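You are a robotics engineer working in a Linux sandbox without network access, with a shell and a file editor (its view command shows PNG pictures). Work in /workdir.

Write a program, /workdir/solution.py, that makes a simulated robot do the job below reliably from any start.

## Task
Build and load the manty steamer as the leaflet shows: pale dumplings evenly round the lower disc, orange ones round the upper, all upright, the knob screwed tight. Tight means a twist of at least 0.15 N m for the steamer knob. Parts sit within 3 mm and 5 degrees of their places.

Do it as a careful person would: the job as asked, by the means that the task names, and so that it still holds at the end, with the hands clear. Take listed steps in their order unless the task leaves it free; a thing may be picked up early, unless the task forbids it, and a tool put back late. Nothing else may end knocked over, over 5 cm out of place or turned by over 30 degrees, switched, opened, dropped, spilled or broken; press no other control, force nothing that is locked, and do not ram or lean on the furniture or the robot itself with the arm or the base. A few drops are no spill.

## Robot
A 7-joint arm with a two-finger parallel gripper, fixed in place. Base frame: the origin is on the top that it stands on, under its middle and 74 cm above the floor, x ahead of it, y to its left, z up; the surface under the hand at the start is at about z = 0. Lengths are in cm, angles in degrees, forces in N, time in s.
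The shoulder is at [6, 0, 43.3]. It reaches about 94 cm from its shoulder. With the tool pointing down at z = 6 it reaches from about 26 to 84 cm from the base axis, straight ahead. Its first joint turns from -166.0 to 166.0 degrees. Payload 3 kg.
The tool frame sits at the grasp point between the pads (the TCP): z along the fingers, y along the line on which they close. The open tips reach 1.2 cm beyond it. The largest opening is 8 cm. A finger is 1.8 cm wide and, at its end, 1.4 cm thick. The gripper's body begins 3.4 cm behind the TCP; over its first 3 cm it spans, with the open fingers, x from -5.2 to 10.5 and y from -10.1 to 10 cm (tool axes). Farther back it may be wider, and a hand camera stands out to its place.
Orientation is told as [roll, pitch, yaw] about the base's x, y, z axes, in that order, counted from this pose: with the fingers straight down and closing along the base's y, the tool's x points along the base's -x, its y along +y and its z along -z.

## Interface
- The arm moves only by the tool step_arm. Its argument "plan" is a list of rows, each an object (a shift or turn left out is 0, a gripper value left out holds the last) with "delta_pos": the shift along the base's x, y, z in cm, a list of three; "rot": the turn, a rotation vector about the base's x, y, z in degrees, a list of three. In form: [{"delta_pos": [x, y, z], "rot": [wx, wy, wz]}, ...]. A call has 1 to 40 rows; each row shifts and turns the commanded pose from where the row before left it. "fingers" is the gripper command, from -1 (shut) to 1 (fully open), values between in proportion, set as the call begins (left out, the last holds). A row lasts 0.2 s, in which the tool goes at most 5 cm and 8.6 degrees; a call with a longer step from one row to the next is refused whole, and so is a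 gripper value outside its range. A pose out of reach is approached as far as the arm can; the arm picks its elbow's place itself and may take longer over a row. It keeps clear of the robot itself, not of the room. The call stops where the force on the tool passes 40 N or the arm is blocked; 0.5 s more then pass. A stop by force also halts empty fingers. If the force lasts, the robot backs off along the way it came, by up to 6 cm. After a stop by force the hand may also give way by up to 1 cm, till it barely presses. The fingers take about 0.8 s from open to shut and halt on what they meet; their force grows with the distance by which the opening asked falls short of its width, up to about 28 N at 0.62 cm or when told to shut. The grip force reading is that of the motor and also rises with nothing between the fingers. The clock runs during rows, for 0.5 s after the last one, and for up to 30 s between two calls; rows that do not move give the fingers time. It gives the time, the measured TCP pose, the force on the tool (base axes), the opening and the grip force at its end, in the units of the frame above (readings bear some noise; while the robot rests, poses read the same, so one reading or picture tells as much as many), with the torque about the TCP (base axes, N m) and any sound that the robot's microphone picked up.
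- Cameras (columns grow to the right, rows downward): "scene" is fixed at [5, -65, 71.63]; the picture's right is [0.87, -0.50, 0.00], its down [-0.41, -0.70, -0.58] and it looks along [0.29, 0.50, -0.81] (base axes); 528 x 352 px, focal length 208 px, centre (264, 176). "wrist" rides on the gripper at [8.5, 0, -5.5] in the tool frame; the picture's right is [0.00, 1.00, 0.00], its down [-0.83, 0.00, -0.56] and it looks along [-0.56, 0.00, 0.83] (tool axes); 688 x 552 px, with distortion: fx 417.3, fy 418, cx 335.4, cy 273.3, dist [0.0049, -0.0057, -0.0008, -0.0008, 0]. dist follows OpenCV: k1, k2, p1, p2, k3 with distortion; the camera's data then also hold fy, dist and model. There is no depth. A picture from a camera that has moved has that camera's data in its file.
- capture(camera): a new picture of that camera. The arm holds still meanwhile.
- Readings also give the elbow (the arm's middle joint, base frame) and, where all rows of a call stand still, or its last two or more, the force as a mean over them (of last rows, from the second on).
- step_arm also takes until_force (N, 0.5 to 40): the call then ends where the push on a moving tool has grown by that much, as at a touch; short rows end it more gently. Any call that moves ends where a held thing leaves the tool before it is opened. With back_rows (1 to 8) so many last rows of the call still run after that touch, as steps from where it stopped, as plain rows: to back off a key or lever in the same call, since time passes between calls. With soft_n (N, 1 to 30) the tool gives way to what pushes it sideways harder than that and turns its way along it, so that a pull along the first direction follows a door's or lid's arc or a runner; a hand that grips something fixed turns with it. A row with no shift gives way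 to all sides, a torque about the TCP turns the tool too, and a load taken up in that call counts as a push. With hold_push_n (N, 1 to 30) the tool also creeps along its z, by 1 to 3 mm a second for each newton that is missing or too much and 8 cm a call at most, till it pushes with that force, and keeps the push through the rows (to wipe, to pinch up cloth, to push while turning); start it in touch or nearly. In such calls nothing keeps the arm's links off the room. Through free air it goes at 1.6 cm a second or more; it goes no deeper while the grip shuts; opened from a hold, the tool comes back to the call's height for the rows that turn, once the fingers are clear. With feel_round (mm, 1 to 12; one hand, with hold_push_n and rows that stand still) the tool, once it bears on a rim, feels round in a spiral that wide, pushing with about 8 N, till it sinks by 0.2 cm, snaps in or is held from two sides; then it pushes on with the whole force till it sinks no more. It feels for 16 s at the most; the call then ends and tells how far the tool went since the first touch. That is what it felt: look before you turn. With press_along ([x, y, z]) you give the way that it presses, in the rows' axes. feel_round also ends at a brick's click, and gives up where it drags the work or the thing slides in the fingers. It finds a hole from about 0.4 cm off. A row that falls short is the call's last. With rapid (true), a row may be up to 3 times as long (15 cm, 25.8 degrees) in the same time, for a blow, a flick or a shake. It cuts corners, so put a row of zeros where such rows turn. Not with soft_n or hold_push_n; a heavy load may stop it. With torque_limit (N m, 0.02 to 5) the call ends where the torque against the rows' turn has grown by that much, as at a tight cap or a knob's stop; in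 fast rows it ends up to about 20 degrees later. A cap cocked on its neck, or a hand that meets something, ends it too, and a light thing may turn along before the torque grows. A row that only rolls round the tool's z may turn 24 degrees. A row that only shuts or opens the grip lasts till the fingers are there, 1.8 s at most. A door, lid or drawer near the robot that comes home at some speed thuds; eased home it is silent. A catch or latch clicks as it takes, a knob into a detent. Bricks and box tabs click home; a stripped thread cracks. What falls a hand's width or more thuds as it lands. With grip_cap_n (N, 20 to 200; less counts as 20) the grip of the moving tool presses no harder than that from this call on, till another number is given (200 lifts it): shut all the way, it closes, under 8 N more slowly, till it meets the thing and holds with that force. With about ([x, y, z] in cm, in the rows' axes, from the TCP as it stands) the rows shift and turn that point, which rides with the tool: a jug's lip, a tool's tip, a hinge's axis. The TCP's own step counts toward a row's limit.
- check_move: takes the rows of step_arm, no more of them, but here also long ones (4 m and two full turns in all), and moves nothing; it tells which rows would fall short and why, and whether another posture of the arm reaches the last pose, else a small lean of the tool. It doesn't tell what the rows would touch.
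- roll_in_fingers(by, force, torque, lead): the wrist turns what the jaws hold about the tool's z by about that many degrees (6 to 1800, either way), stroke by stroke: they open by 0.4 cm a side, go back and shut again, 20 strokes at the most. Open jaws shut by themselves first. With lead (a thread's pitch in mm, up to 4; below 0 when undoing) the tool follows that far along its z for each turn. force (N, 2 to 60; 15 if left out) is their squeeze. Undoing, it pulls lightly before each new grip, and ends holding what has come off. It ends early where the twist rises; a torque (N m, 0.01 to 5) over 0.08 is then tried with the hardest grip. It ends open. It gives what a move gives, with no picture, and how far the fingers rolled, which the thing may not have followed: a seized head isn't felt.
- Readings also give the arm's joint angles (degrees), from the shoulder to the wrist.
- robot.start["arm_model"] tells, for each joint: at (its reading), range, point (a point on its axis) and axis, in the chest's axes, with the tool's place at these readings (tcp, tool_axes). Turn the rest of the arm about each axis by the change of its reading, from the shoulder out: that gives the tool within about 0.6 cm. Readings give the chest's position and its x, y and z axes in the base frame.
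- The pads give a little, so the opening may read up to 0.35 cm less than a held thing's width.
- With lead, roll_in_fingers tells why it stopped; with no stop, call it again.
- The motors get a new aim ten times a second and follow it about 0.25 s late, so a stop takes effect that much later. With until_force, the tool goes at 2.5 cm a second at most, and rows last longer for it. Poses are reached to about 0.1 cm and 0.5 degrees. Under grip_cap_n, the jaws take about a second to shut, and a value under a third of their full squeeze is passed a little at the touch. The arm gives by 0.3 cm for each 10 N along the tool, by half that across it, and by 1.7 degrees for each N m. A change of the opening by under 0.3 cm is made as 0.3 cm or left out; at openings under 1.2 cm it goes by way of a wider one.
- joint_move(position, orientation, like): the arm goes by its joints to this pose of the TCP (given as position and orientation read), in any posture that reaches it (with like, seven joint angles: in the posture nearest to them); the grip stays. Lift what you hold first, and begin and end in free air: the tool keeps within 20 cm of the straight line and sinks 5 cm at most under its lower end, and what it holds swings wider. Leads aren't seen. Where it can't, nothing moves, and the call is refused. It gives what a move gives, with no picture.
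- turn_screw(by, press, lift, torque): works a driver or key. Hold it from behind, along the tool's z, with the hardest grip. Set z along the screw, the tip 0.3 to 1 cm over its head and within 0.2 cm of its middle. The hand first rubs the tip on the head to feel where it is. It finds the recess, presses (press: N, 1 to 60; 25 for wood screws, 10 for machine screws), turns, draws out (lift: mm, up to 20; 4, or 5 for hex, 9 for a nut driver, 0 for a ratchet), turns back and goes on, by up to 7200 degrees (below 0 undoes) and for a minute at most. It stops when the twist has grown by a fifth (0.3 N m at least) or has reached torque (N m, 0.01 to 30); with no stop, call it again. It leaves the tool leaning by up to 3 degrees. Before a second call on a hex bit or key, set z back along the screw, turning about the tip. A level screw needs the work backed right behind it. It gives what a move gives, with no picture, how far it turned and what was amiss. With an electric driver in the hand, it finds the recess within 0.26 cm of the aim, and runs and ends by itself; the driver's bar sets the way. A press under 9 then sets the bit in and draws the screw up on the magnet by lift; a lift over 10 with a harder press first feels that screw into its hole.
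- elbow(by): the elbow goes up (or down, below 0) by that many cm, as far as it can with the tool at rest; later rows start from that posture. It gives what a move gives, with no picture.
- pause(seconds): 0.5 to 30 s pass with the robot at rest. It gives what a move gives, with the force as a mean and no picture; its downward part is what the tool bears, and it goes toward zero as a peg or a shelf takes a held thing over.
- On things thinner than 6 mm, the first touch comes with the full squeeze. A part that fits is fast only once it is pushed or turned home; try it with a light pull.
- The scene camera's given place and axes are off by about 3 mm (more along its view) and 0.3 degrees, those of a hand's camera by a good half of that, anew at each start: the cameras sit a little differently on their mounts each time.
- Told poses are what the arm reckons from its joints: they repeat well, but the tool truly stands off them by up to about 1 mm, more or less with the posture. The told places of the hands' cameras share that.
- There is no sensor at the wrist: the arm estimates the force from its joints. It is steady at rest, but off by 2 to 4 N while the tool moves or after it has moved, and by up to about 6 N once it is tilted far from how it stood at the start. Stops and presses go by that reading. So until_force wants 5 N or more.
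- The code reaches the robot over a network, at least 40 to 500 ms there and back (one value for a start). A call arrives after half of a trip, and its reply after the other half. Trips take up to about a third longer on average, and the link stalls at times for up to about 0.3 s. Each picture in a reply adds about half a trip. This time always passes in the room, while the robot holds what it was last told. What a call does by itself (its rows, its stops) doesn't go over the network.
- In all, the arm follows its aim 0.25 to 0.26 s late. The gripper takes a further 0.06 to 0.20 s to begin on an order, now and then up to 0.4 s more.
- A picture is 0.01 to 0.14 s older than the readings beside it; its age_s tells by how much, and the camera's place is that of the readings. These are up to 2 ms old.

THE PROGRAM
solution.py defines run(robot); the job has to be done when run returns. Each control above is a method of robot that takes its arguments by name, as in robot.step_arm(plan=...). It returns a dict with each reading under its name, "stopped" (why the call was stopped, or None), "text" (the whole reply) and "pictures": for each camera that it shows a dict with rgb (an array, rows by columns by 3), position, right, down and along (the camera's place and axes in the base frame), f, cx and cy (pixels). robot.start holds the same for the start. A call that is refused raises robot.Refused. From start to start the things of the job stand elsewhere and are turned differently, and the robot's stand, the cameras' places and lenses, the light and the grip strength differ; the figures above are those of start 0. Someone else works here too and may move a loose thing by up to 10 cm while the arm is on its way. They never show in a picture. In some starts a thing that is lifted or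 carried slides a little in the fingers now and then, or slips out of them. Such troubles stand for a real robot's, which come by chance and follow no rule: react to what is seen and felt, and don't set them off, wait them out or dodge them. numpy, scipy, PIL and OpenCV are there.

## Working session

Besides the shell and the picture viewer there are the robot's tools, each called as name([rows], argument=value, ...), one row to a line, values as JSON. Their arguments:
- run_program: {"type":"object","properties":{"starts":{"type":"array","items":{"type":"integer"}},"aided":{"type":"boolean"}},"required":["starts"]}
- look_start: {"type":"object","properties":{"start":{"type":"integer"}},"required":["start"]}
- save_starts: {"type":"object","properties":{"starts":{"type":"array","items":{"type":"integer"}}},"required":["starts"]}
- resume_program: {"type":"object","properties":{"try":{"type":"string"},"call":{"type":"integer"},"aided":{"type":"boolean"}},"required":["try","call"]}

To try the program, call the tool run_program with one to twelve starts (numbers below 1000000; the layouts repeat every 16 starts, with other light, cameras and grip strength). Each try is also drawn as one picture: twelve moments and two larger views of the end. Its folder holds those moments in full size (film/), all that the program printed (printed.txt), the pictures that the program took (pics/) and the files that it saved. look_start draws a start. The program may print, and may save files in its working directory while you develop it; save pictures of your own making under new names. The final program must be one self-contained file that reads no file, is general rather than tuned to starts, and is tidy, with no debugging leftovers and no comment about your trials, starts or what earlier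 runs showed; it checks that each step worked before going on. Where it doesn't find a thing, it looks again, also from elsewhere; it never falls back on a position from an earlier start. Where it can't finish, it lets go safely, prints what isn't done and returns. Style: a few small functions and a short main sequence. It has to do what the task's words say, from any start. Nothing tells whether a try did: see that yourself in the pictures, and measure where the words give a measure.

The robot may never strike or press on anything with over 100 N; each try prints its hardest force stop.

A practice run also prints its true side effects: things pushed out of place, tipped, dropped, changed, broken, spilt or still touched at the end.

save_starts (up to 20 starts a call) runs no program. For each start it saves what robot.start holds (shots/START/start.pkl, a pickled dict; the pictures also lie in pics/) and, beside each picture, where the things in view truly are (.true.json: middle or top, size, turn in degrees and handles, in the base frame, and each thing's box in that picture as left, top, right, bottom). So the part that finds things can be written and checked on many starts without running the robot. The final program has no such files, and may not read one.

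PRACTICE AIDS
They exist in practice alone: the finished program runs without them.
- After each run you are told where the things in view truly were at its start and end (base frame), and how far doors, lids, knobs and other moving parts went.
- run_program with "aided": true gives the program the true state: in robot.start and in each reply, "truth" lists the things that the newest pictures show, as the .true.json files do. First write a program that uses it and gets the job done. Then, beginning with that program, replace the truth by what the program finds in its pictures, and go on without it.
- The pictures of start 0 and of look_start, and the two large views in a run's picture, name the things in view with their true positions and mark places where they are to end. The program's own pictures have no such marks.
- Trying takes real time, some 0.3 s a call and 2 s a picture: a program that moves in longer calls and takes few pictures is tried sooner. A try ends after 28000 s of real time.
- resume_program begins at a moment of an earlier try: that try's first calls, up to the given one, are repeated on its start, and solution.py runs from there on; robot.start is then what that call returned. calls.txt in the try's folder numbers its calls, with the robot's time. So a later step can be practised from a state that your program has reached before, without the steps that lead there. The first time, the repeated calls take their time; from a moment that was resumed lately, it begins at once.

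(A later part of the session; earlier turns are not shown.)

```bash
cd /workdir && cat src/f_job.py
```

```text
# ---------------------------------------------------------------- handling

def hold_softly(arm):
    """Close on a dumpling from just outside it in two of the jaws' least steps; longer ones make them press."""
    for opening in (BRIM, BRIM + 0.5) * 3 + (BRIM,):
        arm.fingers(opening)
        if abs(arm.opening - BRIM) < 0.08:
            break
    jaw = [arm.opening]
    for _ in range(2):
        before = arm.opening
        for less in (0.21, 0.27):
            arm.fingers(before - less)
            for _ in range(2):
                jaw.append((arm.opening, arm.reply['grasp_force']))
                if arm.reply["grasp_force"] > 3.3 or arm.opening < before - 0.45:
                    arm.open(PALE.opening)
                    log('     JAW EVENT', *jaw)
                    raise Setback("the fingers began to press")
                arm.rest()
            if arm.opening < before - 0.12:
                break
    log('     jaw', *jaw)


def hold_firmly(arm):
    arm.fingers(0, cap=200)
    arm.rest()


def hover_point(thing, foot, tool):
    return grip_point(thing, foot, tool) - HOVER * tool[:, 2]


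def close_look(arm, route):
    """A picture of the route's thing from just before the grip."""
    thing, tool = route.thing, route.tools[0]
    arm.open(thing.kind.opening)
    travel(arm, hover_point(thing, thing.at, tool), tool)
    return arm.look()


def pick(arm, route):
    """Grip and lift the route's thing; tells how far off its known place a close look found it."""
    thing, tool = route.thing, route.tools[0]
    change = locate(close_look(arm, route), thing)
    if span(change) > 1.0:
        raise Setback(f"the {thing.kind.name} has been moved")
    grip = grip_point(thing, thing.at, tool)
    arm.go(grip - 4 * tool[:, 2], tool)
    arm.go(grip, tool, speed=1.0, until_force=8)
    arm.settle(grip, tool)
    (hold_softly if thing.kind.soft else hold_firmly)(arm)
    arm.load, arm.trail = thing, []
    arm.go(route.tcps[0] + change, tool, speed=1.5)
    if not arm.holds():
        raise Setback(f"the {thing.kind.name} didn't come along")
    arm.go(route.tcps[1], route.tools[1])
    return change


def carry(arm, route):
    arm.go(route.tcps[2:], route.tools[2:], speed=2.0)
    if not arm.holds():
        raise Setback(f"the {route.thing.kind.name} has slipped out of the fingers")


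def let_go(arm, opening):
    """Open the fingers and back off along them."""
    arm.open(opening)
    arm.load = None
    arm.go(arm.tcp - HOVER * arm.tool[:, 2], arm.tool, speed=2.0)


def set_down(arm, goal):
    thing, tool = arm.load, arm.tool
    grip = grip_point(thing, goal, tool)
    arm.go(grip + 0.6 * UP, tool, speed=1.0)
    arm.settle(grip, tool)
    thing.at = goal
    let_go(arm, thing.kind.opening)


def clear_hand(arm):
    """After a setback: take a load back the way it came, let go and withdraw."""
    way = arm.trail[::-1]
    for _ in range(8):
        if not way or not arm.holds():
            break
        way = way[arm.follow(*map(np.array, zip(*way)), speed=1.0, until_force=10):]
        if "force" in (arm.reply["stopped"] or "") and np.linalg.norm(arm.tcp - arm.trail[0][0]) < 5:
            break
    if arm.tcp[2] < ROD_TOP + 5:
        arm.open(max(arm.opening, arm.load.kind.opening if arm.load else 5.0))
        arm.move(arm.tcp - HOVER * arm.tool[:, 2], speed=2.0)
    arm.load = None
    arm.move(high_point(arm.model, arm.tcp, arm.tool))


def in_reach(arm, route):
    """Take the empty hand to where the route begins, and ask the robot whether it can go the whole of it."""
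    thing, take, put = route.thing, route.tools[0], route.tools[-1]
    hover = hover_point(thing, thing.at, take)
    try:
        travel(arm, high_point(arm.model, hover, take), take)
    except arm.robot.Refused:
        return False
    return arm.can_go([hover, grip_point(thing, thing.at, take), *route.tcps, grip_point(thing, route.goal, put),
                       hover_point(thing, route.goal, put)], [take, take, *route.tools, put, put])


def find_route(arm, table, errands, tilts, level):
    """A route for the first of these pairs of a thing and its goal that has one; None if none has."""
    for thing, goal in errands:
        for thing.short in (0.0, 0.4, 0.8)[:3 if tilts is ALL_TILTS else 1]:
            for route in islice(plan_routes(arm.model, table, thing, goal, tilts, level), 6):
                if in_reach(arm, route):
                    log('route', thing.kind.name, thing.at, goal, desc(route), thing.short)
                    return route
                log('NOT IN REACH', thing.kind.name, thing.at, goal, desc(route), thing.short)
        log('no route', thing.kind.name, thing.at, goal)
    return None


def bring_nearer(arm, table, things):
    """Set one of these awkwardly lying things on a free part of the table; tells whether there was a way."""
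    errands = [(thing, place) for thing in things for place in table.free_places(arm.model.shoulder)]
    route = find_route(arm, table, errands, ALL_TILTS, 6.0)
    if route:
        pick(arm, route)
        carry(arm, route)
        set_down(arm, route.goal)
    return bool(route)


def choose_route(arm, table, errands, tilts, level):
    """Like find_route, but a thing is first brought nearer where there is none."""
    route = find_route(arm, table, errands, tilts, level)
    if not route and bring_nearer(arm, table, [thing for thing, _ in errands]):
        route = find_route(arm, table, errands, tilts, level)
    if not route:
        raise Setback(f"there is no way to bring the {errands[0][0].kind.name}")
    return route


# ---------------------------------------------------------------- the steps of the leaflet

def make_room(arm, table):
    """Fetch out what the steamer would box in."""
    for thing in table.loose(KNOB) + table.loose(PALE) + table.loose(ORANGE):
        if table.top.kind is STAND and boxed_in(arm.model, table, thing):
            bring_nearer(arm, table, [thing])


def sight_rod(arm, table, route):
    """Look at the steamer in the posture that will bring a part to its rod."""
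    arm.open(8.0)
    travel(arm, table.rod + 22 * UP, route.tools[-1])
    locate_steamer(arm.look(), table)


def see_held_disc(arm):
    """The foot and the axis of the disc in the fingers, which has to sit as it was gripped."""
    expected = arm.tcp - DISC.grip_height * UP
    foot, axis, _ = fit_disc(arm.look(), expected) or (None, None, None)
    log('in hand', None if foot is None else foot - expected, axis, truth(DISC, expected))
    if foot is None or np.linalg.norm(foot - expected) > 0.8 or span(axis) > 0.07:
        raise Setback("the disc has slid in the fingers")
    return foot, axis


def line_up_disc(arm, over):
    """Bring the held disc's foot to this place, level, by its holes."""
    for _ in range(5):
        foot, axis = see_held_disc(arm)
        if span(foot - over) < 0.07 and abs(foot[2] - over[2]) < 0.3 and span(axis) < 0.015:
            return foot
        levelled = Rotation.align_vectors(UP, axis)[0].as_matrix()
        arm.settle(over + levelled @ (arm.tcp - foot), levelled @ arm.tool)
    raise Setback("the disc won't line up with the rod")


def lower_on_rod(arm, depth):
    """Go down by this much from just over the rod; where the bore catches on its end, feel for the way."""
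    top = arm.tcp[2]
    for _ in range(6):
        before = arm.tcp[2]
        arm.move(np.r_[arm.tcp[:2], top - depth], speed=min(0.5, depth / 6), until_force=8)
        show(arm, f'down {arm.tcp[2] - top + depth:.2f}')
        if arm.tcp[2] < top - depth + 0.3 or not arm.holds():
            return
        if arm.tcp[2] > max(before - 0.15, top - 0.9):
            arm.note(arm.robot.step_arm(plan=[{}] * 3, hold_push_n=8, feel_round=3, press_along=[0, 0, -1]))
            show(arm, f'felt {arm.tcp[2] - top + depth:.2f}')
    raise Setback(f"the {arm.load.kind.name} won't go down the rod")


def mount_disc(arm, table, seat):
    if table.top.at[2] > seat - 0.1:
        return
    tilts = (52, 56) if seat == SEATS[0] else (-20, -10, 0, 10, 20, 30, 40, 50)
    food = np.mean([thing.at for thing in table.all(PALE if seat == SEATS[0] else ORANGE)], 0)
    discs = sorted(table.loose(DISC), key=lambda disc: span(disc.at - food))
    route = choose_route(arm, table, [(disc, table.rod + seat * UP) for disc in discs], tilts, OVER_ROD)
    sight_rod(arm, table, route)
    pick(arm, route)
    see_held_disc(arm)
    carry(arm, route)
    foot = line_up_disc(arm, table.rod + (ROD_TOP + 0.6) * UP)
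    lower_on_rod(arm, foot[2] - seat)
    route.thing.at = table.rod + seat * UP
    table.close_stack()
    let_go(arm, DISC.opening)
    locate_steamer(arm.look(), table)


def ring_errands(arm, table, kind):
    """Each dumpling that is out of place with each slot that is free for it, the handiest pair first."""
    shoulder, dumplings = arm.model.shoulder, table.all(kind)
    slots = table.top.at + polar(RING, table.phase + 72 * np.arange(5), DISC_FLOOR)
    misses = np.array([span(slots - thing.at) for thing in dumplings])
    log('RING', kind.name, misses.min(1), [span(truth(kind, t.at)[:3] - slots + table.top.at - truth(DISC, table.top.at)[:3]).min().round(2).item() for t in dumplings if t.at[2] > 2 and truth(kind, t.at) is not None and truth(DISC, table.top.at) is not None])
    stray = sorted(np.flatnonzero(misses.min(1) > SLACK), key=lambda i: span(dumplings[i].at - shoulder))
    empty = sorted(np.flatnonzero(misses.min(0) > SLACK), key=lambda j: -span(slots[j] - shoulder))
    pairs = [((misses[i, j] > 3, abs(a - b), abs(span(dumplings[i].at - shoulder) - 50)), dumplings[i], slots[j])
             for a, i in enumerate(stray) for b, j in enumerate(empty) if np.delete(misses[:, j], i).min() > 5.3]
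    return [dumplings[i] for i in stray], [pair[1:] for pair in sorted(pairs, key=lambda pair: pair[0])]


def load_disc(arm, table, kind):
    for _ in range(3 * kind.count):
        if not table.loose(kind):
            return
        view = view_from_above(arm, table.rod, table.top.at[2] + 16)
        locate_steamer(view, table)
        for thing in filter(table.on_steamer, table.all(kind)):
            locate(view, thing)
        stray, errands = ring_errands(arm, table, kind)
        if not stray:
            return
        route = find_route(arm, table, errands, ALL_TILTS, max(6.0, table.top.at[2] + 2.5))
        if route is None:
            if bring_nearer(arm, table, stray):
                continue
            raise Setback(f"there is no way to bring a {kind.name}")
        change = pick(arm, route)
        goal = route.goal + change / 2 * table.on_steamer(route.thing)  # its middle lies between the two sightings
        carry(arm, route)
        view = arm.look()
        log_held(arm, view)
        seen = fit_disc(view, table.top.at)
        set_down(arm, goal + (seen[0] - table.top.at if seen else 0) * np.array([1, 1, 0]))
    raise Setback(f"the {kind.name}s won't stay in their places")


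def inspect_knob(arm, table, knob):
    """Find from close by how the knob lies, and on what."""
    view = close_look(arm, choose_route(arm, table, [(knob, knob.at)], ALL_TILTS, 6.0))
    fits = [(*fit_outline(view, pose, np.r_[knob.at[:2], level], 2.5), pose)
            for level in {0.0, BOARD_TOP, knob.at[2]} for pose in KNOB_POSES]
    knob.at, score, knob.kind = max(fits, key=lambda fit: fit[1] + 0.1 * (fit[0][2] == knob.at[2]))
    log('INSPECT', [(p.lean, p.toward, a[2].item(), round(float(s), 2)) for a, s, p in sorted(fits, key=lambda f: -f[1])[:4]], knob.at, truth(KNOB, knob.at))
    if score < 0.6:
        raise Setback("the knob is not where it was")


def right_knob(arm, table):
    """A knob that has fallen and tipped over is set on its foot again, if need be by way of a free place."""
    for knob in table.loose(KNOB) * 7:
        inspect_knob(arm, table, knob)
        if knob.kind is KNOB:
            return
        knob.nod = RIGHTING
        righted = bring_nearer(arm, table, [knob])
        knob.nod = 0.0
        if not righted and not bring_nearer(arm, table, [knob]):
            break
    if table.loose(KNOB):
        raise Setback("the knob can't be set upright")


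def mount_knob(arm, table):
    knob = table.all(KNOB)[0]
    if knob.fixed:
        return
    route = choose_route(arm, table, [(knob, table.rod + ROD_TOP * UP)], (0,), OVER_ROD)
    sight_rod(arm, table, route)
    pick(arm, route)
    carry(arm, route)
    expected = arm.tcp - KNOB.grip_height * UP
    foot, score = fit_outline(arm.look(), KNOB, expected, 1.0)
    log('     knob held', foot - expected, score, truth(KNOB, expected))
    if score < 0.36 or span(foot - expected) > 0.3:
        raise Setback("the knob has slid in the fingers")
    arm.settle(grip_point(knob, table.rod + (ROD_TOP + 0.5) * UP, arm.tool), route.tools[-1])
    lower_on_rod(arm, 0.5 + KNOB_SLIDE)
    knob.at = table.rod + SEATS[2] * UP
    table.close_stack()
    let_go(arm, KNOB.opening)


def screw_stroke(arm, grip, tool):
    """Give the knob one stroke from this pose, and a hard turn more if it resists; tells whether it did."""
    arm.open(KNOB.opening)
    arm.go(grip, tool)
    arm.settle(grip, tool)
    stopped = arm.note(arm.robot.roll_in_fingers(by=STROKE, force=20, torque=TWIST, lead=PITCH))
    log('     stroke', arm.tcp - grip, np.round(arm.q), stopped)
    if stopped and "twist" not in stopped or span(arm.tcp - grip) > 0.5:
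        raise Setback(stopped or "the hand has drawn the steamer aside")
    if stopped:
        hold_firmly(arm)
        arm.go(arm.tcp, turn(-18 * UP) @ arm.tool)
        arm.look(); log('     hard', [(t['name'][8:], t['yaw']) for t in DEV['truth'] if t['name'][8:] in ('knob', 'disc')])
    return bool(stopped)


def screw_round(arm, table):
    """Sight the knob anew and give it some strokes; tells whether it has resisted two of them in a row."""
    knob = table.all(KNOB)[0]
    tool = attitude(bearing(knob.at - arm.model.shoulder), 0)
    arm.open(KNOB.opening)
    travel(arm, hover_point(knob, knob.at, tool), tool)
    view = arm.look()
    locate_steamer(view, table)
    at, score = fit_outline(view, KNOB, knob.at + 0.3 * UP, 1.0)
    log('KNOB', at - knob.at, score, truth(KNOB, knob.at))
    if score < 0.4 or span(at - knob.at) > 0.8:
        knob.fixed = False
        raise Setback("the knob isn't on the rod")
    grip, resisted = grip_point(knob, knob.at, tool) + 0.2 * UP, 0
    arm.go(grip, tool, speed=1.0, until_force=8)
    for _ in range(8):
        resisted = resisted + 1 if screw_stroke(arm, grip, turn(0.6 * STROKE * UP) @ tool) else 0
        if resisted == 2:
            break
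    let_go(arm, KNOB.opening)
    return resisted == 2


def tighten_knob(arm, table):
    if not any(screw_round(arm, table) for _ in range(5)):
        raise Setback("the knob doesn't get tight")


STEPS = [("room to work", make_room), ("lower disc", mount_disc, SEATS[0]), ("pale dumplings", load_disc, PALE),
         ("upper disc", mount_disc, SEATS[1]), ("orange dumplings", load_disc, ORANGE),
         ("knob upright", right_knob), ("knob on the rod", mount_knob), ("knob tight", tighten_knob)]


def run(robot):
    arm, table, undone = Arm(robot), Table(), STEPS
    for table.setbacks in range(ATTEMPTS):
        try:
            take_stock(arm, table)
            for number, (_, step, *details) in enumerate(STEPS):
                undone = STEPS[number:]
                step(arm, table, *details)
            rise(arm)
            print("The steamer is built and loaded, and its knob is tight.")
            return
        except (Setback, robot.Refused) as setback:
            print(f"Setback: {setback}")
            log('SETBACK', setback)
            clear_hand(arm)
    print("Not done:", ", ".join(name for name, *_ in undone))
```

```bash
cd /workdir && grep -E "NOT IN REACH|no route|EXC|DONE" -r runs/048_*/printed.txt | cut -c1-200; cat exp12.py; cat mk.sh; cat ed.py; cat sm.py
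```

```text
runs/048_start0/printed.txt:[67/16] DONE
runs/048_start10/printed.txt:[60/16] NOT IN REACH orange dumpling [ 17.57 -25.62   1.2 ] [30.22 13.24  8.15] t44 h-128>150 l12 c36 0.0
runs/048_start10/printed.txt:[62/16] NOT IN REACH orange dumpling [ 17.57 -25.62   1.2 ] [30.22 13.24  8.15] t30 h-158>150 l12 c51 0.0
runs/048_start10/printed.txt:[68/16] no route orange dumpling [20.93 -8.69  1.2 ] [42.   13.86  8.15]
runs/048_start10/printed.txt:[74/16] DONE
runs/048_start11/printed.txt:[67/16] DONE
runs/048_start15/printed.txt:[67/16] DONE
runs/048_start3/printed.txt:[67/16] DONE
runs/048_start46/printed.txt:[46/16] NOT IN REACH pale dumpling [30.3  14.19  1.2 ] [44.83 25.95  2.55] t-10 h-60>-8 l8 c18 0.0
runs/048_start46/printed.txt:[68/16] DONE
runs/048_start6/printed.txt:[67/16] DONE
runs/048_start7/printed.txt:[65/16] no route knob [27.54  9.13  0.  ] [41.24 -3.62 14.8 ]
runs/048_start7/printed.txt:[69/16] DONE

def _run(robot):
    G = globals(); arm, table = Arm(robot), Table()
    take_stock(arm, table)
    nothing = lambda *a, **k: None
    for n in 'view_from_above locate_steamer locate carry lower_on_rod let_go fit_disc log_held see_held_disc sight_rod'.split(): G[n] = nothing
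    def pick(arm, route):
        log('POSE', np.int32(arm.q)); arm.load = route.thing; return np.zeros(3)
    def set_down(arm, goal): arm.load.at = goal
    G.update(pick=pick, set_down=set_down, line_up_disc=lambda arm, over: over, fit_outline=lambda v, k, at, r: (at, 1))
    arm.look = arm.settle = nothing
    for name, step, *details in STEPS[:-1]:
        if step is not right_knob: step(arm, table, *details)
    log('DONE')
cat src/[a-z]_*.py > solution.py
def sub(f, a, b, n=1):
    s=open(f).read(); assert s.count(a)>=1, (f,a); assert n==0 or s.count(a)==n, (f,a,s.count(a)); open(f,'w').write(s.replace(a,b))
def between(f, a, b, new):
    s=open(f).read(); i=s.index(a); j=s.index(b,i); open(f,'w').write(s[:i]+new+s[j:])
A='src/a_head.py'; B='src/b_vision.py'; C='src/c_arm.py'; D='src/d_plan.py'; E='src/e_find.py'; F='src/f_job.py'; Z='src/z_dev.py'
import sys,glob,re
for d in sorted(glob.glob(f'runs/{sys.argv[1]}_start*'), key=lambda d:int(d.split('start')[1])):
    L=[l for l in open(d+'/printed.txt').read().split('\n') if l.strip()]
    print('==',d[5:],L[-1][:60], re.findall(r'^\[(\d+/\d+)\]',"\n".join(L),re.M)[-1])
    for k in ('pale','orange'):
        r=[l for l in L if 'RING '+k in l]
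        if r: print('   ',k,len(r),r[-1].split('dumpling')[1])
    for l in L:
        if re.search('TILTED|limit at|SETBACK|EXC|no route|NOT IN|felt|Error|heard',l): print('   ',l[:150])
        m=re.search(r'knob held \[.*\] ([\d.]+) ',l)
        if m and float(m.group(1))<.55: print('   ',l[:130])
        m=re.search(r'  held \[.*\] [\d.]+ \[(.*)\]',l)
        if m:
            v=[float(x) for x in m.group(1).split()]
            if max(map(abs,v[:3]))>.3 or v[3]>4: print('   ',l[:130])
        m=re.search(r'seen .* ([\d.]+) \[',l)
        if m and float(m.group(1))<.46: print('   ',l[:130])
    print('    hard',[re.findall(r'-?\d+(?=\.0)',l)[1:] for l in L if ' hard ' in l])
```

```bash
cd /workdir && sh mk.sh && python -c "import solution" && tail -15 runs/048_start7/printed.txt | head -5; grep -v '^$' runs/048_start7/printed.txt | tail -8 | cut -c1-160
```

```text
[65/16] RING orange dumpling [0. 0. 0. 0. 0.] [17.54, 17.54, 17.54, 17.54, 17.54]
[65/16] no route knob [27.54  9.13  0.  ] [41.24 -3.62 14.8 ]
[67/16] route knob [27.54  9.13  0.  ] [64.  9.  0.] t30 h82>105 l9 c6 0.0
[67/16] POSE [ 41 -14   1 151 -20  68 -28]
[69/16] route knob [64.  9.  0.] [41.24 -3.62 14.8 ] t0 h45>30 l21 c6 0.0
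[69/16] POSE [  8  13   0 118   0  48 -36]
[69/16]      knob held [0. 0. 0.] 1 [  27.5    9.1    0.     0.  -148. ]
[69/16] DONE
```

run_program(starts=[46,14,7,10,0,2,4,5,6,8,9,13], aided=true)

```text
start 46: the program ran to its end; ended at 1684 s after 926 calls; force stops 0; side effects: none; picture: runs/049_start46/film.png
truly, at the start (base frame, cm): steamer stand middle [51.0, 25.1, 7.4], turned -18.0 degrees; steamer disc middle [21.5, 33.5, 2.8], turned -18.0 degrees; meat dumpling middle [16.6, 8.2, 3.1], turned -5.0 degrees; meat dumpling middle [25.1, 7.3, 3.1], turned 45.0 degrees; meat dumpling middle [33.8, 6.9, 3.1], turned 95.0 degrees; meat dumpling middle [21.4, 14.9, 3.1], turned 145.0 degrees; meat dumpling middle [30.1, 14.1, 3.1], turned -165.0 degrees; steamer disc middle [80.2, 34.6, 2.8], turned -5.0 degrees; pumpkin dumpling middle [72.3, 6.8, 2.8], turned 12.0 degrees; pumpkin dumpling middle [80.8, 8.3, 2.8], turned 62.0 degrees; pumpkin dumpling middle [89.2, 10.3, 2.8], turned 112.0 degrees; pumpkin dumpling middle [75.1, 14.6, 2.8], turned 162.0 degrees; pumpkin dumpling middle [83.6, 16.2, 2.8], turned -148.0 degrees; steamer knob middle [60.9, 8.6, 1.9], turned -15.0 degrees; steamer leaflet middle [52.6, 58.3, 13.3], turned 2.0 degrees; meat dumpling board middle [25.4, 10.9, 0.6], turned -5.0 degrees
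truly, at the end (base frame, cm): steamer disc middle [50.6, 25.1, 5.0], turned -73.0 degrees; meat dumpling middle [47.6, 19.8, 4.4], turned 0.0 degrees; meat dumpling middle [54.8, 20.6, 4.4], turned 72.0 degrees; steamer disc middle [50.7, 25.1, 10.6], turned 42.0 degrees; pumpkin dumpling middle [56.3, 27.7, 9.7], turned 7.0 degrees; pumpkin dumpling middle [54.8, 20.5, 9.7], turned 116.0 degrees; pumpkin dumpling middle [47.7, 19.6, 9.7], turned 167.0 degrees; pumpkin dumpling middle [50.0, 31.0, 9.7], turned -131.0 degrees; pumpkin dumpling middle [44.7, 26.3, 9.7], turned -132.0 degrees; steamer knob middle [50.7, 25.1, 15.2], turned -33.0 degrees; steamer leaflet middle [52.6, 58.3, 13.3], turned 2.0 degrees; meat dumpling board middle [25.4, 10.9, 0.6], turned -5.0 degrees; pumpkin dumpling board middle [80.0, 11.8, 0.6], turned 12.0 degrees

start 14: the program ran to its end; ended at 1506 s after 888 calls; force stops 0; side effects: none; picture: runs/049_start14/film.png
truly, at the start (base frame, cm): steamer stand middle [51.0, 25.1, 7.4], turned -18.0 degrees; steamer disc middle [21.5, 33.5, 2.8], turned -18.0 degrees; meat dumpling middle [16.6, 8.2, 3.1], turned -5.0 degrees; meat dumpling middle [25.1, 7.3, 3.1], turned 45.0 degrees; meat dumpling middle [33.8, 6.9, 3.1], turned 95.0 degrees; meat dumpling middle [21.4, 14.9, 3.1], turned 145.0 degrees; meat dumpling middle [30.1, 14.1, 3.1], turned -165.0 degrees; steamer disc middle [80.2, 34.6, 2.8], turned -5.0 degrees; pumpkin dumpling middle [72.3, 6.8, 2.8], turned 12.0 degrees; pumpkin dumpling middle [80.8, 8.3, 2.8], turned 62.0 degrees; pumpkin dumpling middle [89.2, 10.3, 2.8], turned 112.0 degrees; pumpkin dumpling middle [75.1, 14.6, 2.8], turned 162.0 degrees; pumpkin dumpling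 middle [83.6, 16.2, 2.8], turned -148.0 degrees; steamer knob middle [60.9, 8.6, 1.9], turned -15.0 degrees; steamer leaflet middle [52.6, 58.3, 13.3], turned 2.0 degrees; meat dumpling board middle [25.4, 10.9, 0.6], turned -5.0 degrees
truly, at the end (base frame, cm): steamer disc middle [50.8, 25.2, 5.0], turned -77.0 degrees; meat dumpling middle [54.2, 20.1, 4.4], turned 63.0 degrees; meat dumpling middle [47.1, 20.4, 4.4], turned 46.0 degrees; steamer disc middle [50.9, 25.2, 10.6], turned 33.0 degrees; pumpkin dumpling middle [56.7, 26.8, 9.7], turned -11.0 degrees; pumpkin dumpling middle [51.2, 31.5, 9.7], turned 107.0 degrees; pumpkin dumpling middle [45.1, 27.3, 9.7], turned 90.0 degrees; pumpkin dumpling middle [54.4, 20.0, 9.7], turned 133.0 degrees; pumpkin dumpling middle [47.1, 20.3, 9.7], turned -89.0 degrees; steamer knob middle [50.9, 25.1, 15.2], turned -45.0 degrees; steamer leaflet middle [52.6, 58.3, 13.3], turned 2.0 degrees; meat dumpling board middle [25.4, 10.9, 0.6], turned -5.0 degrees; pumpkin dumpling board middle [80.0, 11.8, 0.6], turned 12.0 degrees

start 7: the program ran to its end; ended at 1718 s after 1049 calls; force stops 0; side effects: none; picture: runs/049_start7/film.png
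truly, at the start (base frame, cm): steamer stand middle [41.2, -3.6, 7.4], turned -140.0 degrees; steamer disc middle [68.3, 2.5, 2.8], turned -134.0 degrees; meat dumpling middle [56.9, 27.6, 3.1], turned -148.0 degrees; meat dumpling middle [49.5, 23.2, 3.1], turned -98.0 degrees; meat dumpling middle [42.3, 18.4, 3.1], turned -48.0 degrees; meat dumpling middle [57.0, 19.3, 3.1], turned 2.0 degrees; meat dumpling middle [49.6, 14.8, 3.1], turned 52.0 degrees; steamer disc middle [34.2, -27.9, 2.8], turned -135.0 degrees; pumpkin dumpling middle [14.5, -14.8, 2.8], turned -133.0 degrees; pumpkin dumpling middle [8.6, -21.0, 2.8], turned -83.0 degrees; pumpkin dumpling middle [2.9, -27.6, 2.8], turned -33.0 degrees; pumpkin dumpling middle [16.9, -22.7, 2.8], turned 17.0 degrees; pumpkin dumpling middle [10.9, -29.1, 2.8], turned 67.0 degrees; steamer knob middle [27.5, 9.1, 1.9], turned -148.0 degrees; steamer leaflet middle [65.2, -32.2, 13.3], turned -134.0 degrees; meat dumpling board middle [51.4, 20.2, 0.6], turned -148.0 degrees
truly, at the end (base frame, cm): steamer disc middle [41.2, -3.6, 5.0], turned -158.0 degrees; meat dumpling middle [35.8, -6.6, 4.4], turned -105.0 degrees; meat dumpling middle [42.4, -9.7, 4.4], turned 50.0 degrees; steamer disc middle [41.2, -3.6, 10.6], turned -101.0 degrees; pumpkin dumpling middle [47.3, -4.5, 9.7], turned -75.0 degrees; pumpkin dumpling middle [42.4, -9.7, 9.7], turned -62.0 degrees; pumpkin dumpling middle [35.8, -6.5, 9.7], turned -101.0 degrees; pumpkin dumpling middle [43.9, 1.9, 9.7], turned 142.0 degrees; pumpkin dumpling middle [36.8, 0.5, 9.7], turned -107.0 degrees; steamer knob middle [41.2, -3.6, 15.2], turned -168.0 degrees; meat dumpling board middle [51.4, 20.2, 0.6], turned -148.0 degrees; steamer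 leaflet middle [65.2, -32.2, 13.3], turned -134.0 degrees

start 10: the program ran to its end; ended at 2085 s after 1060 calls; force stops 0; side effects: none; picture: runs/049_start10/film.png
truly, at the start (base frame, cm): steamer stand middle [36.2, 11.6, 7.4], turned -117.0 degrees; steamer disc middle [41.5, 39.9, 2.8], turned -82.0 degrees; meat dumpling middle [14.2, 50.2, 3.1], turned -88.0 degrees; meat dumpling middle [14.3, 41.6, 3.1], turned -38.0 degrees; meat dumpling middle [15.0, 33.0, 3.1], turned 12.0 degrees; meat dumpling middle [21.4, 46.2, 3.1], turned 62.0 degrees; meat dumpling middle [21.7, 37.5, 3.1], turned 112.0 degrees; steamer disc middle [46.5, -13.7, 2.8], turned -86.0 degrees; pumpkin dumpling middle [21.0, -8.7, 2.8], turned -102.0 degrees; pumpkin dumpling middle [19.0, -17.1, 2.8], turned -52.0 degrees; pumpkin dumpling middle [17.5, -25.6, 2.8], turned -2.0 degrees; pumpkin dumpling middle [27.1, -14.4, 2.8], turned 48.0 degrees; pumpkin dumpling middle [25.2, -22.9, 2.8], turned 98.0 degrees; steamer knob middle [17.7, 9.5, 1.9], turned -119.0 degrees; steamer leaflet middle [69.2, 13.0, 13.3], turned -90.0 degrees
truly, at the end (base frame, cm): steamer disc middle [36.1, 11.7, 5.0], turned -142.0 degrees; steamer disc middle [36.1, 11.6, 10.6], turned -78.0 degrees; pumpkin dumpling middle [42.3, 11.5, 9.7], turned -87.0 degrees; pumpkin dumpling middle [38.2, 17.4, 9.7], turned 39.0 degrees; pumpkin dumpling middle [31.1, 15.4, 9.7], turned 22.0 degrees; pumpkin dumpling middle [37.9, 5.7, 9.7], turned 10.0 degrees; pumpkin dumpling middle [31.1, 8.1, 9.7], turned -15.0 degrees; steamer knob middle [36.1, 11.7, 15.2], turned -83.0 degrees; steamer leaflet middle [69.2, 13.0, 13.3], turned -90.0 degrees

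start 0: the program ran to its end; ended at 1637 s after 913 calls; force stops 0; side effects: none; picture: runs/049_start0/film.png
truly, at the start (base frame, cm): steamer stand middle [52.9, -18.7, 7.4], turned -27.0 degrees; steamer disc middle [38.3, 6.9, 2.8], turned -72.0 degrees; meat dumpling middle [17.0, -15.6, 3.1], turned -44.0 degrees; meat dumpling middle [23.1, -21.7, 3.1], turned 6.0 degrees; meat dumpling middle [29.6, -27.4, 3.1], turned 56.0 degrees; meat dumpling middle [25.0, -13.4, 3.1], turned 106.0 degrees; meat dumpling middle [31.2, -19.5, 3.1], turned 156.0 degrees; steamer disc middle [79.9, -31.0, 2.8], turned -45.0 degrees; pumpkin dumpling middle [56.1, -44.0, 2.8], turned -34.0 degrees; pumpkin dumpling middle [63.1, -49.0, 2.8], turned 16.0 degrees; pumpkin dumpling middle [70.5, -53.6, 2.8], turned 66.0 degrees; pumpkin dumpling middle [63.7, -40.5, 2.8], turned 116.0 degrees; pumpkin dumpling middle [70.8, -45.5, 2.8], turned 166.0 degrees; steamer knob middle [41.6, -31.3, 1.9], turned -28.0 degrees; steamer leaflet middle [81.9, -0.2, 13.3], turned -47.0 degrees
truly, at the end (base frame, cm): steamer disc middle [52.8, -18.5, 5.0], turned -132.0 degrees; meat dumpling middle [50.8, -24.2, 4.4], turned 39.0 degrees; meat dumpling middle [46.6, -18.4, 4.4], turned 20.0 degrees; steamer disc middle [52.8, -18.5, 10.6], turned -21.0 degrees; pumpkin dumpling middle [57.8, -22.3, 9.7], turned -72.0 degrees; pumpkin dumpling middle [50.9, -24.3, 9.7], turned 53.0 degrees; pumpkin dumpling middle [51.1, -12.7, 9.7], turned 29.0 degrees; pumpkin dumpling middle [58.0, -15.0, 9.7], turned -162.0 degrees; pumpkin dumpling middle [46.8, -18.5, 9.7], turned -149.0 degrees; steamer knob middle [52.8, -18.6, 15.2], turned -57.0 degrees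; steamer leaflet middle [81.9, -0.2, 13.3], turned -47.0 degrees; meat dumpling board middle [25.6, -19.1, 0.6], turned -44.0 degrees; pumpkin dumpling board middle [65.2, -46.0, 0.6], turned -34.0 degrees

start 2: the program ran to its end; ended at 1532 s after 887 calls; force stops 0; side effects: none; picture: runs/049_start2/film.png
truly, at the start (base frame, cm): steamer stand middle [52.9, 26.9, 7.4], turned 31.0 degrees; steamer disc middle [24.0, 28.4, 2.8], turned 19.0 degrees; meat dumpling middle [18.1, -0.1, 3.1], turned -2.0 degrees; meat dumpling middle [26.7, -0.6, 3.1], turned 48.0 degrees; meat dumpling middle [35.4, -0.7, 3.1], turned 98.0 degrees; meat dumpling middle [22.7, 6.8, 3.1], turned 148.0 degrees; meat dumpling middle [31.4, 6.4, 3.1], turned -162.0 degrees; steamer disc middle [77.0, 37.2, 2.8], turned 2.0 degrees; pumpkin dumpling middle [73.8, 3.0, 2.8], turned 21.0 degrees; pumpkin dumpling middle [81.9, 5.9, 2.8], turned 71.0 degrees; pumpkin dumpling middle [89.9, 9.2, 2.8], turned 121.0 degrees; pumpkin dumpling middle [75.3, 11.2, 2.8], turned 171.0 degrees; pumpkin dumpling middle [83.5, 14.2, 2.8], turned -139.0 degrees; steamer knob middle [48.5, 7.3, 1.9], turned -30.0 degrees; meat dumpling board middle [26.9, 3.0, 0.6], turned -2.0 degrees; pumpkin dumpling board middle [80.6, 9.2, 0.6], turned 21.0 degrees
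truly, at the end (base frame, cm): steamer disc middle [52.6, 26.9, 5.0], turned -21.0 degrees; steamer disc middle [52.6, 26.9, 10.6], turned 39.0 degrees; pumpkin dumpling middle [58.0, 30.0, 9.7], turned 6.0 degrees; pumpkin dumpling middle [57.2, 22.7, 9.7], turned 116.0 degrees; pumpkin dumpling middle [49.9, 21.4, 9.7], turned -173.0 degrees; pumpkin dumpling middle [51.4, 33.0, 9.7], turned 141.0 degrees; pumpkin dumpling middle [46.5, 27.8, 9.7], turned -109.0 degrees; steamer knob middle [52.6, 26.9, 15.2], turned -38.0 degrees; steamer leaflet middle [52.0, 59.2, 13.3], turned 0.0 degrees

start 4: the program ran to its end; ended at 2176 s after 1068 calls; force stops 0; side effects: none; picture: runs/049_start4/film.png
truly, at the start (base frame, cm): steamer stand middle [48.1, 21.7, 7.4], turned -2.0 degrees; steamer disc middle [26.6, 35.2, 2.8], turned 7.0 degrees; meat dumpling middle [23.0, -0.2, 3.1], turned -5.0 degrees; meat dumpling middle [31.5, -1.1, 3.1], turned 45.0 degrees; meat dumpling middle [40.2, -1.5, 3.1], turned 95.0 degrees; meat dumpling middle [27.8, 6.6, 3.1], turned 145.0 degrees; meat dumpling middle [36.5, 5.7, 3.1], turned -165.0 degrees; steamer disc middle [78.9, 36.9, 2.8], turned -4.0 degrees; pumpkin dumpling middle [68.8, 9.6, 2.8], turned -16.0 degrees; pumpkin dumpling middle [77.0, 7.0, 2.8], turned 34.0 degrees; pumpkin dumpling middle [85.4, 4.8, 2.8], turned 84.0 degrees; pumpkin dumpling middle [74.9, 15.2, 2.8], turned 134.0 degrees; pumpkin dumpling middle [83.3, 12.7, 2.8], turned -176.0 degrees; steamer knob middle [54.0, 6.1, 1.9], turned -30.0 degrees; meat dumpling board middle [31.8, 2.5, 0.6], turned -5.0 degrees; pumpkin dumpling board middle [78.0, 10.4, 0.6], turned -16.0 degrees
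truly, at the end (base frame, cm): steamer disc middle [48.0, 21.7, 5.0], turned -42.0 degrees; steamer disc middle [47.9, 21.7, 10.6], turned 37.0 degrees; pumpkin dumpling middle [53.8, 23.4, 9.7], turned -13.0 degrees; pumpkin dumpling middle [51.2, 16.5, 9.7], turned 89.0 degrees; pumpkin dumpling middle [44.1, 16.8, 9.7], turned 130.0 degrees; pumpkin dumpling middle [48.3, 27.7, 9.7], turned -82.0 degrees; pumpkin dumpling middle [42.2, 23.9, 9.7], turned -144.0 degrees; steamer knob middle [48.0, 21.7, 15.2], turned -55.0 degrees; meat dumpling board middle [31.8, 2.5, 0.6], turned -5.0 degrees; steamer leaflet middle [52.8, 59.1, 13.3], turned 0.0 degrees; pumpkin dumpling board middle [78.0, 10.4, 0.6], turned -16.0 degrees

start 5: the program ran to its end; ended at 1534 s after 887 calls; force stops 0; side effects: none; picture: runs/049_start5/film.png
truly, at the start (base frame, cm): steamer stand middle [55.7, -17.4, 7.4], turned -31.0 degrees; steamer disc middle [41.1, 9.3, 2.8], turned -55.0 degrees; meat dumpling middle [19.3, -6.8, 3.1], turned -45.0 degrees; meat dumpling middle [25.3, -13.0, 3.1], turned 5.0 degrees; meat dumpling middle [31.7, -18.9, 3.1], turned 55.0 degrees; meat dumpling middle [27.4, -4.8, 3.1], turned 105.0 degrees; meat dumpling middle [33.5, -10.9, 3.1], turned 155.0 degrees; steamer disc middle [80.7, -29.1, 2.8], turned -52.0 degrees; pumpkin dumpling middle [56.9, -44.3, 2.8], turned -56.0 degrees; pumpkin dumpling middle [61.6, -51.5, 2.8], turned -6.0 degrees; pumpkin dumpling middle [66.7, -58.5, 2.8], turned 44.0 degrees; pumpkin dumpling middle [65.2, -43.8, 2.8], turned 94.0 degrees; pumpkin dumpling middle [70.0, -51.1, 2.8], turned 144.0 degrees; steamer knob middle [41.8, -29.1, 1.9], turned -73.0 degrees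; meat dumpling board middle [27.8, -10.4, 0.6], turned -45.0 degrees
truly, at the end (base frame, cm): steamer disc middle [55.5, -17.3, 5.0], turned -114.0 degrees; meat dumpling middle [53.9, -23.2, 4.4], turned -31.0 degrees; meat dumpling middle [49.4, -17.7, 4.4], turned -56.0 degrees; steamer disc middle [55.5, -17.3, 10.6], turned -29.0 degrees; pumpkin dumpling middle [60.6, -20.7, 9.7], turned -78.0 degrees; pumpkin dumpling middle [53.9, -23.2, 9.7], turned 40.0 degrees; pumpkin dumpling middle [49.4, -17.6, 9.7], turned 90.0 degrees; pumpkin dumpling middle [60.4, -13.4, 9.7], turned 125.0 degrees; pumpkin dumpling middle [53.4, -11.5, 9.7], turned 153.0 degrees; steamer knob middle [55.5, -17.3, 15.2], turned -102.0 degrees; steamer leaflet middle [78.6, 5.1, 13.3], turned -45.0 degrees; meat dumpling board middle [27.8, -10.4, 0.6], turned -45.0 degrees

start 6: the program ran to its end; ended at 1576 s after 886 calls; force stops 0; side effects: none; picture: runs/049_start6/film.png
truly, at the start (base frame, cm): steamer stand middle [56.6, -18.9, 7.4], turned -59.0 degrees; steamer disc middle [38.9, 0.0, 2.8], turned -74.0 degrees; meat dumpling middle [20.2, -18.1, 3.1], turned -49.0 degrees; meat dumpling middle [25.6, -24.8, 3.1], turned 1.0 degrees; meat dumpling middle [31.5, -31.2, 3.1], turned 51.0 degrees; meat dumpling middle [28.4, -16.8, 3.1], turned 101.0 degrees; meat dumpling middle [34.0, -23.4, 3.1], turned 151.0 degrees; steamer disc middle [81.2, -32.5, 2.8], turned -49.0 degrees; pumpkin dumpling middle [57.2, -42.8, 2.8], turned -59.0 degrees; pumpkin dumpling middle [61.5, -50.2, 2.8], turned -9.0 degrees; pumpkin dumpling middle [66.3, -57.5, 2.8], turned 41.0 degrees; pumpkin dumpling middle [65.5, -42.8, 2.8], turned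 91.0 degrees; pumpkin dumpling middle [69.9, -50.2, 2.8], turned 141.0 degrees; steamer knob middle [47.9, -36.2, 1.9], turned -64.0 degrees; steamer leaflet middle [76.7, 2.8, 13.3], turned -45.0 degrees; meat dumpling board middle [28.4, -22.4, 0.6], turned -49.0 degrees
truly, at the end (base frame, cm): steamer disc middle [56.5, -18.8, 5.0], turned -116.0 degrees; meat dumpling middle [50.4, -19.2, 4.4], turned -21.0 degrees; meat dumpling middle [55.0, -24.7, 4.4], turned 29.0 degrees; steamer disc middle [56.6, -18.7, 10.6], turned -15.0 degrees; pumpkin dumpling middle [61.9, -22.1, 9.7], turned -55.0 degrees; pumpkin dumpling middle [55.0, -24.8, 9.7], turned 47.0 degrees; pumpkin dumpling middle [50.5, -19.2, 9.7], turned 89.0 degrees; pumpkin dumpling middle [61.5, -14.8, 9.7], turned 49.0 degrees; pumpkin dumpling middle [54.3, -13.0, 9.7], turned 152.0 degrees; steamer knob middle [56.5, -18.8, 15.2], turned -89.0 degrees; steamer leaflet middle [76.7, 2.8, 13.3], turned -45.0 degrees; meat dumpling board middle [28.4, -22.4, 0.6], turned -49.0 degrees; pumpkin dumpling board middle [64.6, -48.4, 0.6], turned -59.0 degrees

start 8: the program ran to its end; ended at 1566 s after 931 calls; force stops 0; side effects: none; picture: runs/049_start8/film.png
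truly, at the start (base frame, cm): steamer stand middle [52.6, -17.3, 7.4], turned -34.0 degrees; steamer disc middle [38.9, 4.6, 2.8], turned -65.0 degrees; meat dumpling middle [17.9, -16.3, 3.1], turned -46.0 degrees; meat dumpling middle [23.7, -22.6, 3.1], turned 4.0 degrees; meat dumpling middle [29.9, -28.7, 3.1], turned 54.0 degrees; meat dumpling middle [26.0, -14.5, 3.1], turned 104.0 degrees; meat dumpling middle [31.9, -20.8, 3.1], turned 154.0 degrees; steamer disc middle [81.6, -35.7, 2.8], turned -78.0 degrees; pumpkin dumpling middle [53.2, -44.7, 2.8], turned -53.0 degrees; pumpkin dumpling middle [58.2, -51.8, 2.8], turned -3.0 degrees; pumpkin dumpling middle [63.6, -58.6, 2.8], turned 47.0 degrees; pumpkin dumpling middle [61.5, -44.0, 2.8], turned 97.0 degrees; pumpkin dumpling middle [66.6, -51.0, 2.8], turned 147.0 degrees; steamer knob middle [39.3, -33.5, 1.9], turned -75.0 degrees; meat dumpling board middle [26.3, -20.1, 0.6], turned -46.0 degrees; pumpkin dumpling board middle [61.1, -49.6, 0.6], turned -53.0 degrees
truly, at the end (base frame, cm): steamer disc middle [52.5, -17.2, 5.0], turned -117.0 degrees; meat dumpling middle [50.7, -23.2, 4.4], turned -49.0 degrees; meat dumpling middle [46.4, -17.4, 4.4], turned -20.0 degrees; steamer disc middle [52.5, -17.2, 10.6], turned -32.0 degrees; pumpkin dumpling middle [57.7, -20.8, 9.7], turned -76.0 degrees; pumpkin dumpling middle [50.7, -23.0, 9.7], turned 51.0 degrees; pumpkin dumpling middle [46.4, -17.4, 9.7], turned 93.0 degrees; pumpkin dumpling middle [57.5, -13.4, 9.7], turned -157.0 degrees; pumpkin dumpling middle [50.4, -11.3, 9.7], turned 160.0 degrees; steamer knob middle [52.6, -17.2, 15.2], turned -103.0 degrees; steamer leaflet middle [78.2, 4.5, 13.3], turned -47.0 degrees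; meat dumpling board middle [26.3, -20.1, 0.6], turned -46.0 degrees

start 9: the program ran to its end; ended at 990 s after 686 calls; force stops 0; side effects: none; picture: runs/049_start9/film.png
truly, at the start (base frame, cm): steamer stand middle [52.7, 25.6, 7.4], turned 15.0 degrees; steamer disc middle [26.8, 36.7, 2.8], turned 4.0 degrees; meat dumpling middle [18.5, 11.0, 3.1], turned 4.0 degrees; meat dumpling middle [27.1, 11.5, 3.1], turned 54.0 degrees; meat dumpling middle [35.7, 12.4, 3.1], turned 104.0 degrees; meat dumpling middle [22.2, 18.4, 3.1], turned 154.0 degrees; meat dumpling middle [30.9, 19.0, 3.1], turned -156.0 degrees; steamer disc middle [81.2, 36.9, 2.8], turned 7.0 degrees; pumpkin dumpling middle [70.3, 10.0, 2.8], turned -28.0 degrees; pumpkin dumpling middle [77.9, 5.8, 2.8], turned 22.0 degrees; pumpkin dumpling middle [85.7, 2.1, 2.8], turned 72.0 degrees; pumpkin dumpling middle [77.4, 14.3, 2.8], turned 122.0 degrees; pumpkin dumpling middle [85.1, 10.2, 2.8], turned 172.0 degrees; steamer knob middle [60.6, 6.8, 1.9], turned -29.0 degrees; pumpkin dumpling board middle [79.5, 9.0, 0.6], turned -28.0 degrees; meat dumpling board middle [26.8, 15.1, 0.6], turned 4.0 degrees
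truly, at the end (base frame, cm): steamer disc middle [52.7, 25.5, 5.0], turned -30.0 degrees; meat dumpling middle [58.2, 28.6, 4.4], turned 19.0 degrees; meat dumpling middle [57.1, 21.4, 4.4], turned 47.0 degrees; steamer disc middle [52.7, 25.6, 10.6], turned -45.0 degrees; pumpkin dumpling middle [58.2, 28.5, 9.7], turned 10.0 degrees; pumpkin dumpling middle [57.2, 21.2, 9.7], turned 7.0 degrees; pumpkin dumpling middle [85.7, 2.3, 2.8], turned 74.0 degrees; pumpkin dumpling middle [51.6, 31.7, 9.7], turned -110.0 degrees; pumpkin dumpling middle [85.1, 10.2, 2.8], turned 172.0 degrees; steamer knob middle [60.6, 6.8, 1.9], turned -29.0 degrees; pumpkin dumpling board middle [79.5, 9.0, 0.6], turned -28.0 degrees

start 13: the program ran to its end; ended at 1406 s after 816 calls; force stops 0; side effects: none; picture: runs/049_start13/film.png
truly, at the start (base frame, cm): steamer stand middle [56.5, -17.9, 7.4], turned -40.0 degrees; steamer disc middle [40.4, 2.0, 2.8], turned -67.0 degrees; meat dumpling middle [21.4, -15.1, 3.1], turned -75.0 degrees; meat dumpling middle [23.4, -23.4, 3.1], turned -25.0 degrees; meat dumpling middle [25.9, -31.8, 3.1], turned 25.0 degrees; meat dumpling middle [29.3, -17.4, 3.1], turned 75.0 degrees; meat dumpling middle [31.4, -25.8, 3.1], turned 125.0 degrees; steamer disc middle [82.7, -34.1, 2.8], turned -44.0 degrees; pumpkin dumpling middle [59.6, -44.2, 2.8], turned -66.0 degrees; pumpkin dumpling middle [62.9, -52.2, 2.8], turned -16.0 degrees; pumpkin dumpling middle [66.7, -60.0, 2.8], turned 34.0 degrees; pumpkin dumpling middle [67.8, -45.3, 2.8], turned 84.0 degrees; pumpkin dumpling middle [71.2, -53.3, 2.8], turned 134.0 degrees; steamer knob middle [53.2, -37.7, 1.9], turned -21.0 degrees; meat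 dumpling board middle [26.8, -22.5, 0.6], turned -75.0 degrees
truly, at the end (base frame, cm): steamer disc middle [56.5, -17.8, 5.0], turned -112.0 degrees; meat dumpling middle [54.8, -23.8, 4.4], turned -55.0 degrees; meat dumpling middle [50.3, -18.1, 4.4], turned -48.0 degrees; steamer disc middle [56.5, -17.8, 10.6], turned -2.0 degrees; pumpkin dumpling middle [61.3, -14.1, 9.7], turned 2.0 degrees; pumpkin dumpling middle [54.4, -12.1, 9.7], turned -16.0 degrees; pumpkin dumpling middle [61.7, -21.4, 9.7], turned -145.0 degrees; pumpkin dumpling middle [54.8, -23.8, 9.7], turned 83.0 degrees; pumpkin dumpling middle [50.4, -18.1, 9.7], turned 170.0 degrees; steamer knob middle [56.5, -17.9, 15.2], turned -57.0 degrees; steamer leaflet middle [86.0, -3.4, 13.3], turned -47.0 degrees; meat dumpling board middle [26.8, -22.5, 0.6], turned -75.0 degrees
```

```bash
cd /workdir && python sm.py 049
```

```text
== 049_start0 The steamer is built and loaded, and its knob is tight. 909/88
    pale 7  [0.01 0.05 0.03 0.17 0.1 ] [0.03, 0.06, 0.1, 0.29, 0.04]
    orange 7  [0.13 0.17 0.11 0.07 0.05] [0.05, 0.19, 0.11, 0.04, 0.04]
    [356/40]       > step_arm stopped in row 8: the held thing left the tool; the commanded pose is now the measured one ['heard: thud'] [78.44, -32.01, 2
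    [357/40] SETBACK stopped in row 8: the held thing left the tool; the commanded pose is now the measured one
    hard [['-9', '-43'], ['-21', '-57']]
== 049_start2 The steamer is built and loaded, and its knob is tight. 883/75
    pale 7  [0.02 0.04 0.03 0.08 0.11] [0.09, 0.14, 0.1, 0.06, 0.12]
    orange 7  [0.1  0.14 0.09 0.1  0.07] [0.07, 0.08, 0.11, 0.07, 0.03]
    [278/36] no route pale dumpling [17.94 -0.01  1.2 ] [58.18 30.05  2.55]
    hard [['40', '-36'], ['39', '-38']]
== 049_start4 The steamer is built and loaded, and its knob is tight. 1064/111
    pale 8  [0.07 0.04 0.12 0.06 0.07] [0.06, 0.03, 0.13, 0.13, 0.11]
    orange 10  [0.04 0.12 0.16 0.18 0.09] [0.09, 0.12, 0.22, 0.23, 0.12]
    [278/36]   seen pale dumpling 0.226 [26.49  8.27  1.2 ] err [3.49 8.47 0.  ] [ 0. -5.]
    [278/36] SETBACK the pale dumpling is not where it was
    [470/64] SETBACK the fingers began to press
    hard [['46', '-44'], ['37', '-55']]
== 049_start5 The steamer is built and loaded, and its knob is tight. 883/87
    pale 7  [0.02 0.06 0.16 0.12 0.11] [0.03, 0.07, 0.14, 0.21, 0.16]
    orange 7  [0.09 0.13 0.07 0.11 0.12] [0.11, 0.05, 0.07, 0.14, 0.16]
    [285/36]   seen pale dumpling 0.282 [21.07 -7.5   1.2 ] err [-3.33  2.8   0.  ] [  0. -35.]
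    [285/36] SETBACK the pale dumpling is not where it was
    hard [['-18', '-89'], ['-29', '-101']]
== 049_start6 The steamer is built and loaded, and its knob is tight. 882/76
    pale 6  [0.06 0.05 0.07 0.06 0.07] [0.03, 0.09, 0.07, 0.06, 0.11]
    orange 8  [0.06 0.1  0.05 0.05 0.19] [0.15, 0.1, 0.11, 0.04, 0.18]
    hard [['-3', '-74'], ['-14', '-89']]
== 049_start7 The steamer is built and loaded, and its knob is tight. 1045/106
    pale 8  [0.06 0.03 0.02 0.06 0.04] [0.1, 0.09, 0.04, 0.13, 0.06]
    orange 8  [0.04 0.1  0.17 0.09 0.11] [0.05, 0.08, 0.13, 0.11, 0.04]
    [343/39] SETBACK the fingers began to press
    [705/76] SETBACK the orange dumpling has slipped out of the fingers
    [855/97] no route knob [27.55  9.    0.  ] [41.28 -3.66 14.8 ]
    hard [['-100', '-163'], ['-101', '-168']]
== 049_start8 The steamer is built and loaded, and its knob is tight. 927/91
    pale 6  [0.15 0.09 0.09 0.06 0.03] [0.2, 0.09, 0.03, 0.03, 0.04]
    orange 9  [0.11 0.16 0.18 0.13 0.11] [0.16, 0.16, 0.1, 0.18, 0.06]
    [385/47] SETBACK the fingers began to press
    [504/66]      held [-0.99 -0.39  0.  ] 0.324 [   0.06    0.01   -0.64    0.   -143.  ]
    hard [['-21', '-89'], ['-32', '-103']]
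== 049_start9 Not done: orange dumplings, knob upright, knob on the rod, k 684/98
    pale 6  [0.02 0.13 0.06 0.1  0.11] [0.06, 0.18, 0.14, 0.19, 0.15]
    orange 6  [ 0.07  0.04  0.05 30.08 34.39] [0.07, 0.05, 0.12]
    [126/25] SETBACK the arm fell short
    [128/25] SETBACK the arm fell short
    [130/25] SETBACK the arm fell short
    [132/25] SETBACK the arm fell short
    [134/25] SETBACK the arm fell short
    [136/25] SETBACK the arm fell short
    [138/25] SETBACK the arm fell short
    [140/25] SETBACK the arm fell short
    [142/25] SETBACK the arm fell short
    [144/25] SETBACK the arm fell short
    [146/25] SETBACK the arm fell short
    [434/59] SETBACK the fingers began to press
    [632/83] SETBACK the fingers began to press
    [684/98] SETBACK the fingers began to press
    hard []
== 049_start10 The steamer is built and loaded, and its knob is tight. 1056/111
    pale 7  [0.1  0.13 0.05 0.07 0.06] [0.12, 0.13, 0.01, 0.02, 0.02]
    orange 9  [0.03 0.1  0.04 0.11 0.06] [0.02, 0.13, 0.11, 0.09, 0.09]
    [288/37] SETBACK the fingers began to press
    [512/67] NOT IN REACH orange dumpling [ 17.54 -25.59   1.2 ] [30.26 13.22  8.15] t44 h-120>150 l12 c39 0.0
    [707/79] no route orange dumpling [21.04 -8.71  1.2 ] [42.02 13.83  8.15]
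    [836/87] SETBACK the knob didn't come along
    [882/102] no route knob [55.61 29.55  0.  ] [36.25 11.63 14.8 ]
    hard [['-65', '-71'], ['-78', '-83']]
== 049_start13 The steamer is built and loaded, and its knob is tight. 812/70
    pale 6  [0.04 0.05 0.06 0.01 0.09] [0.03, 0.1, 0.07, 0.05, 0.11]
    orange 6  [0.09 0.06 0.11 0.08 0.09] [0.01, 0.03, 0.07, 0.08, 0.14]
    [180/28]   seen pale dumpling 0.44 [ 31.39 -25.86   1.2 ] err [-0.01 -0.06  0.  ] [  0. 125.]
    [536/54]      held [0.09 0.37 0.  ] 0.426 [ 0.05  0.08 -0.73  0.   98.  ]
    hard [['10', '-42'], ['-2', '-57']]
== 049_start14 The steamer is built and loaded, and its knob is tight. 884/75
    pale 6  [0.08 0.13 0.13 0.08 0.03] [0.15, 0.1, 0.16, 0.26, 0.11]
    orange 8  [0.12 0.12 0.13 0.07 0.02] [0.15, 0.09, 0.11, 0.12, 0.14]
    hard [['45', '-29'], ['33', '-45']]
== 049_start46 The steamer is built and loaded, and its knob is tight. 922/90
    pale 6  [0.11 0.13 0.1  0.1  0.04] [0.21, 0.2, 0.16, 0.08, 0.13]
    orange 9  [0.1  0.13 0.15 0.16 0.08] [0.07, 0.11, 0.2, 0.18, 0.2]
    [423/49]   seen orange dumpling 0.181 [76.61 14.17  1.2 ] err [2.31 4.97 0.  ] [  0. 158.]
    [423/49] SETBACK the orange dumpling is not where it was
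    [741/80]      held [-0.52 -0.66  0.  ] 0.309 [  0.05   0.15  -0.66   0.   173.  ]
    hard [['46', '-26'], ['42', '-33']]
```

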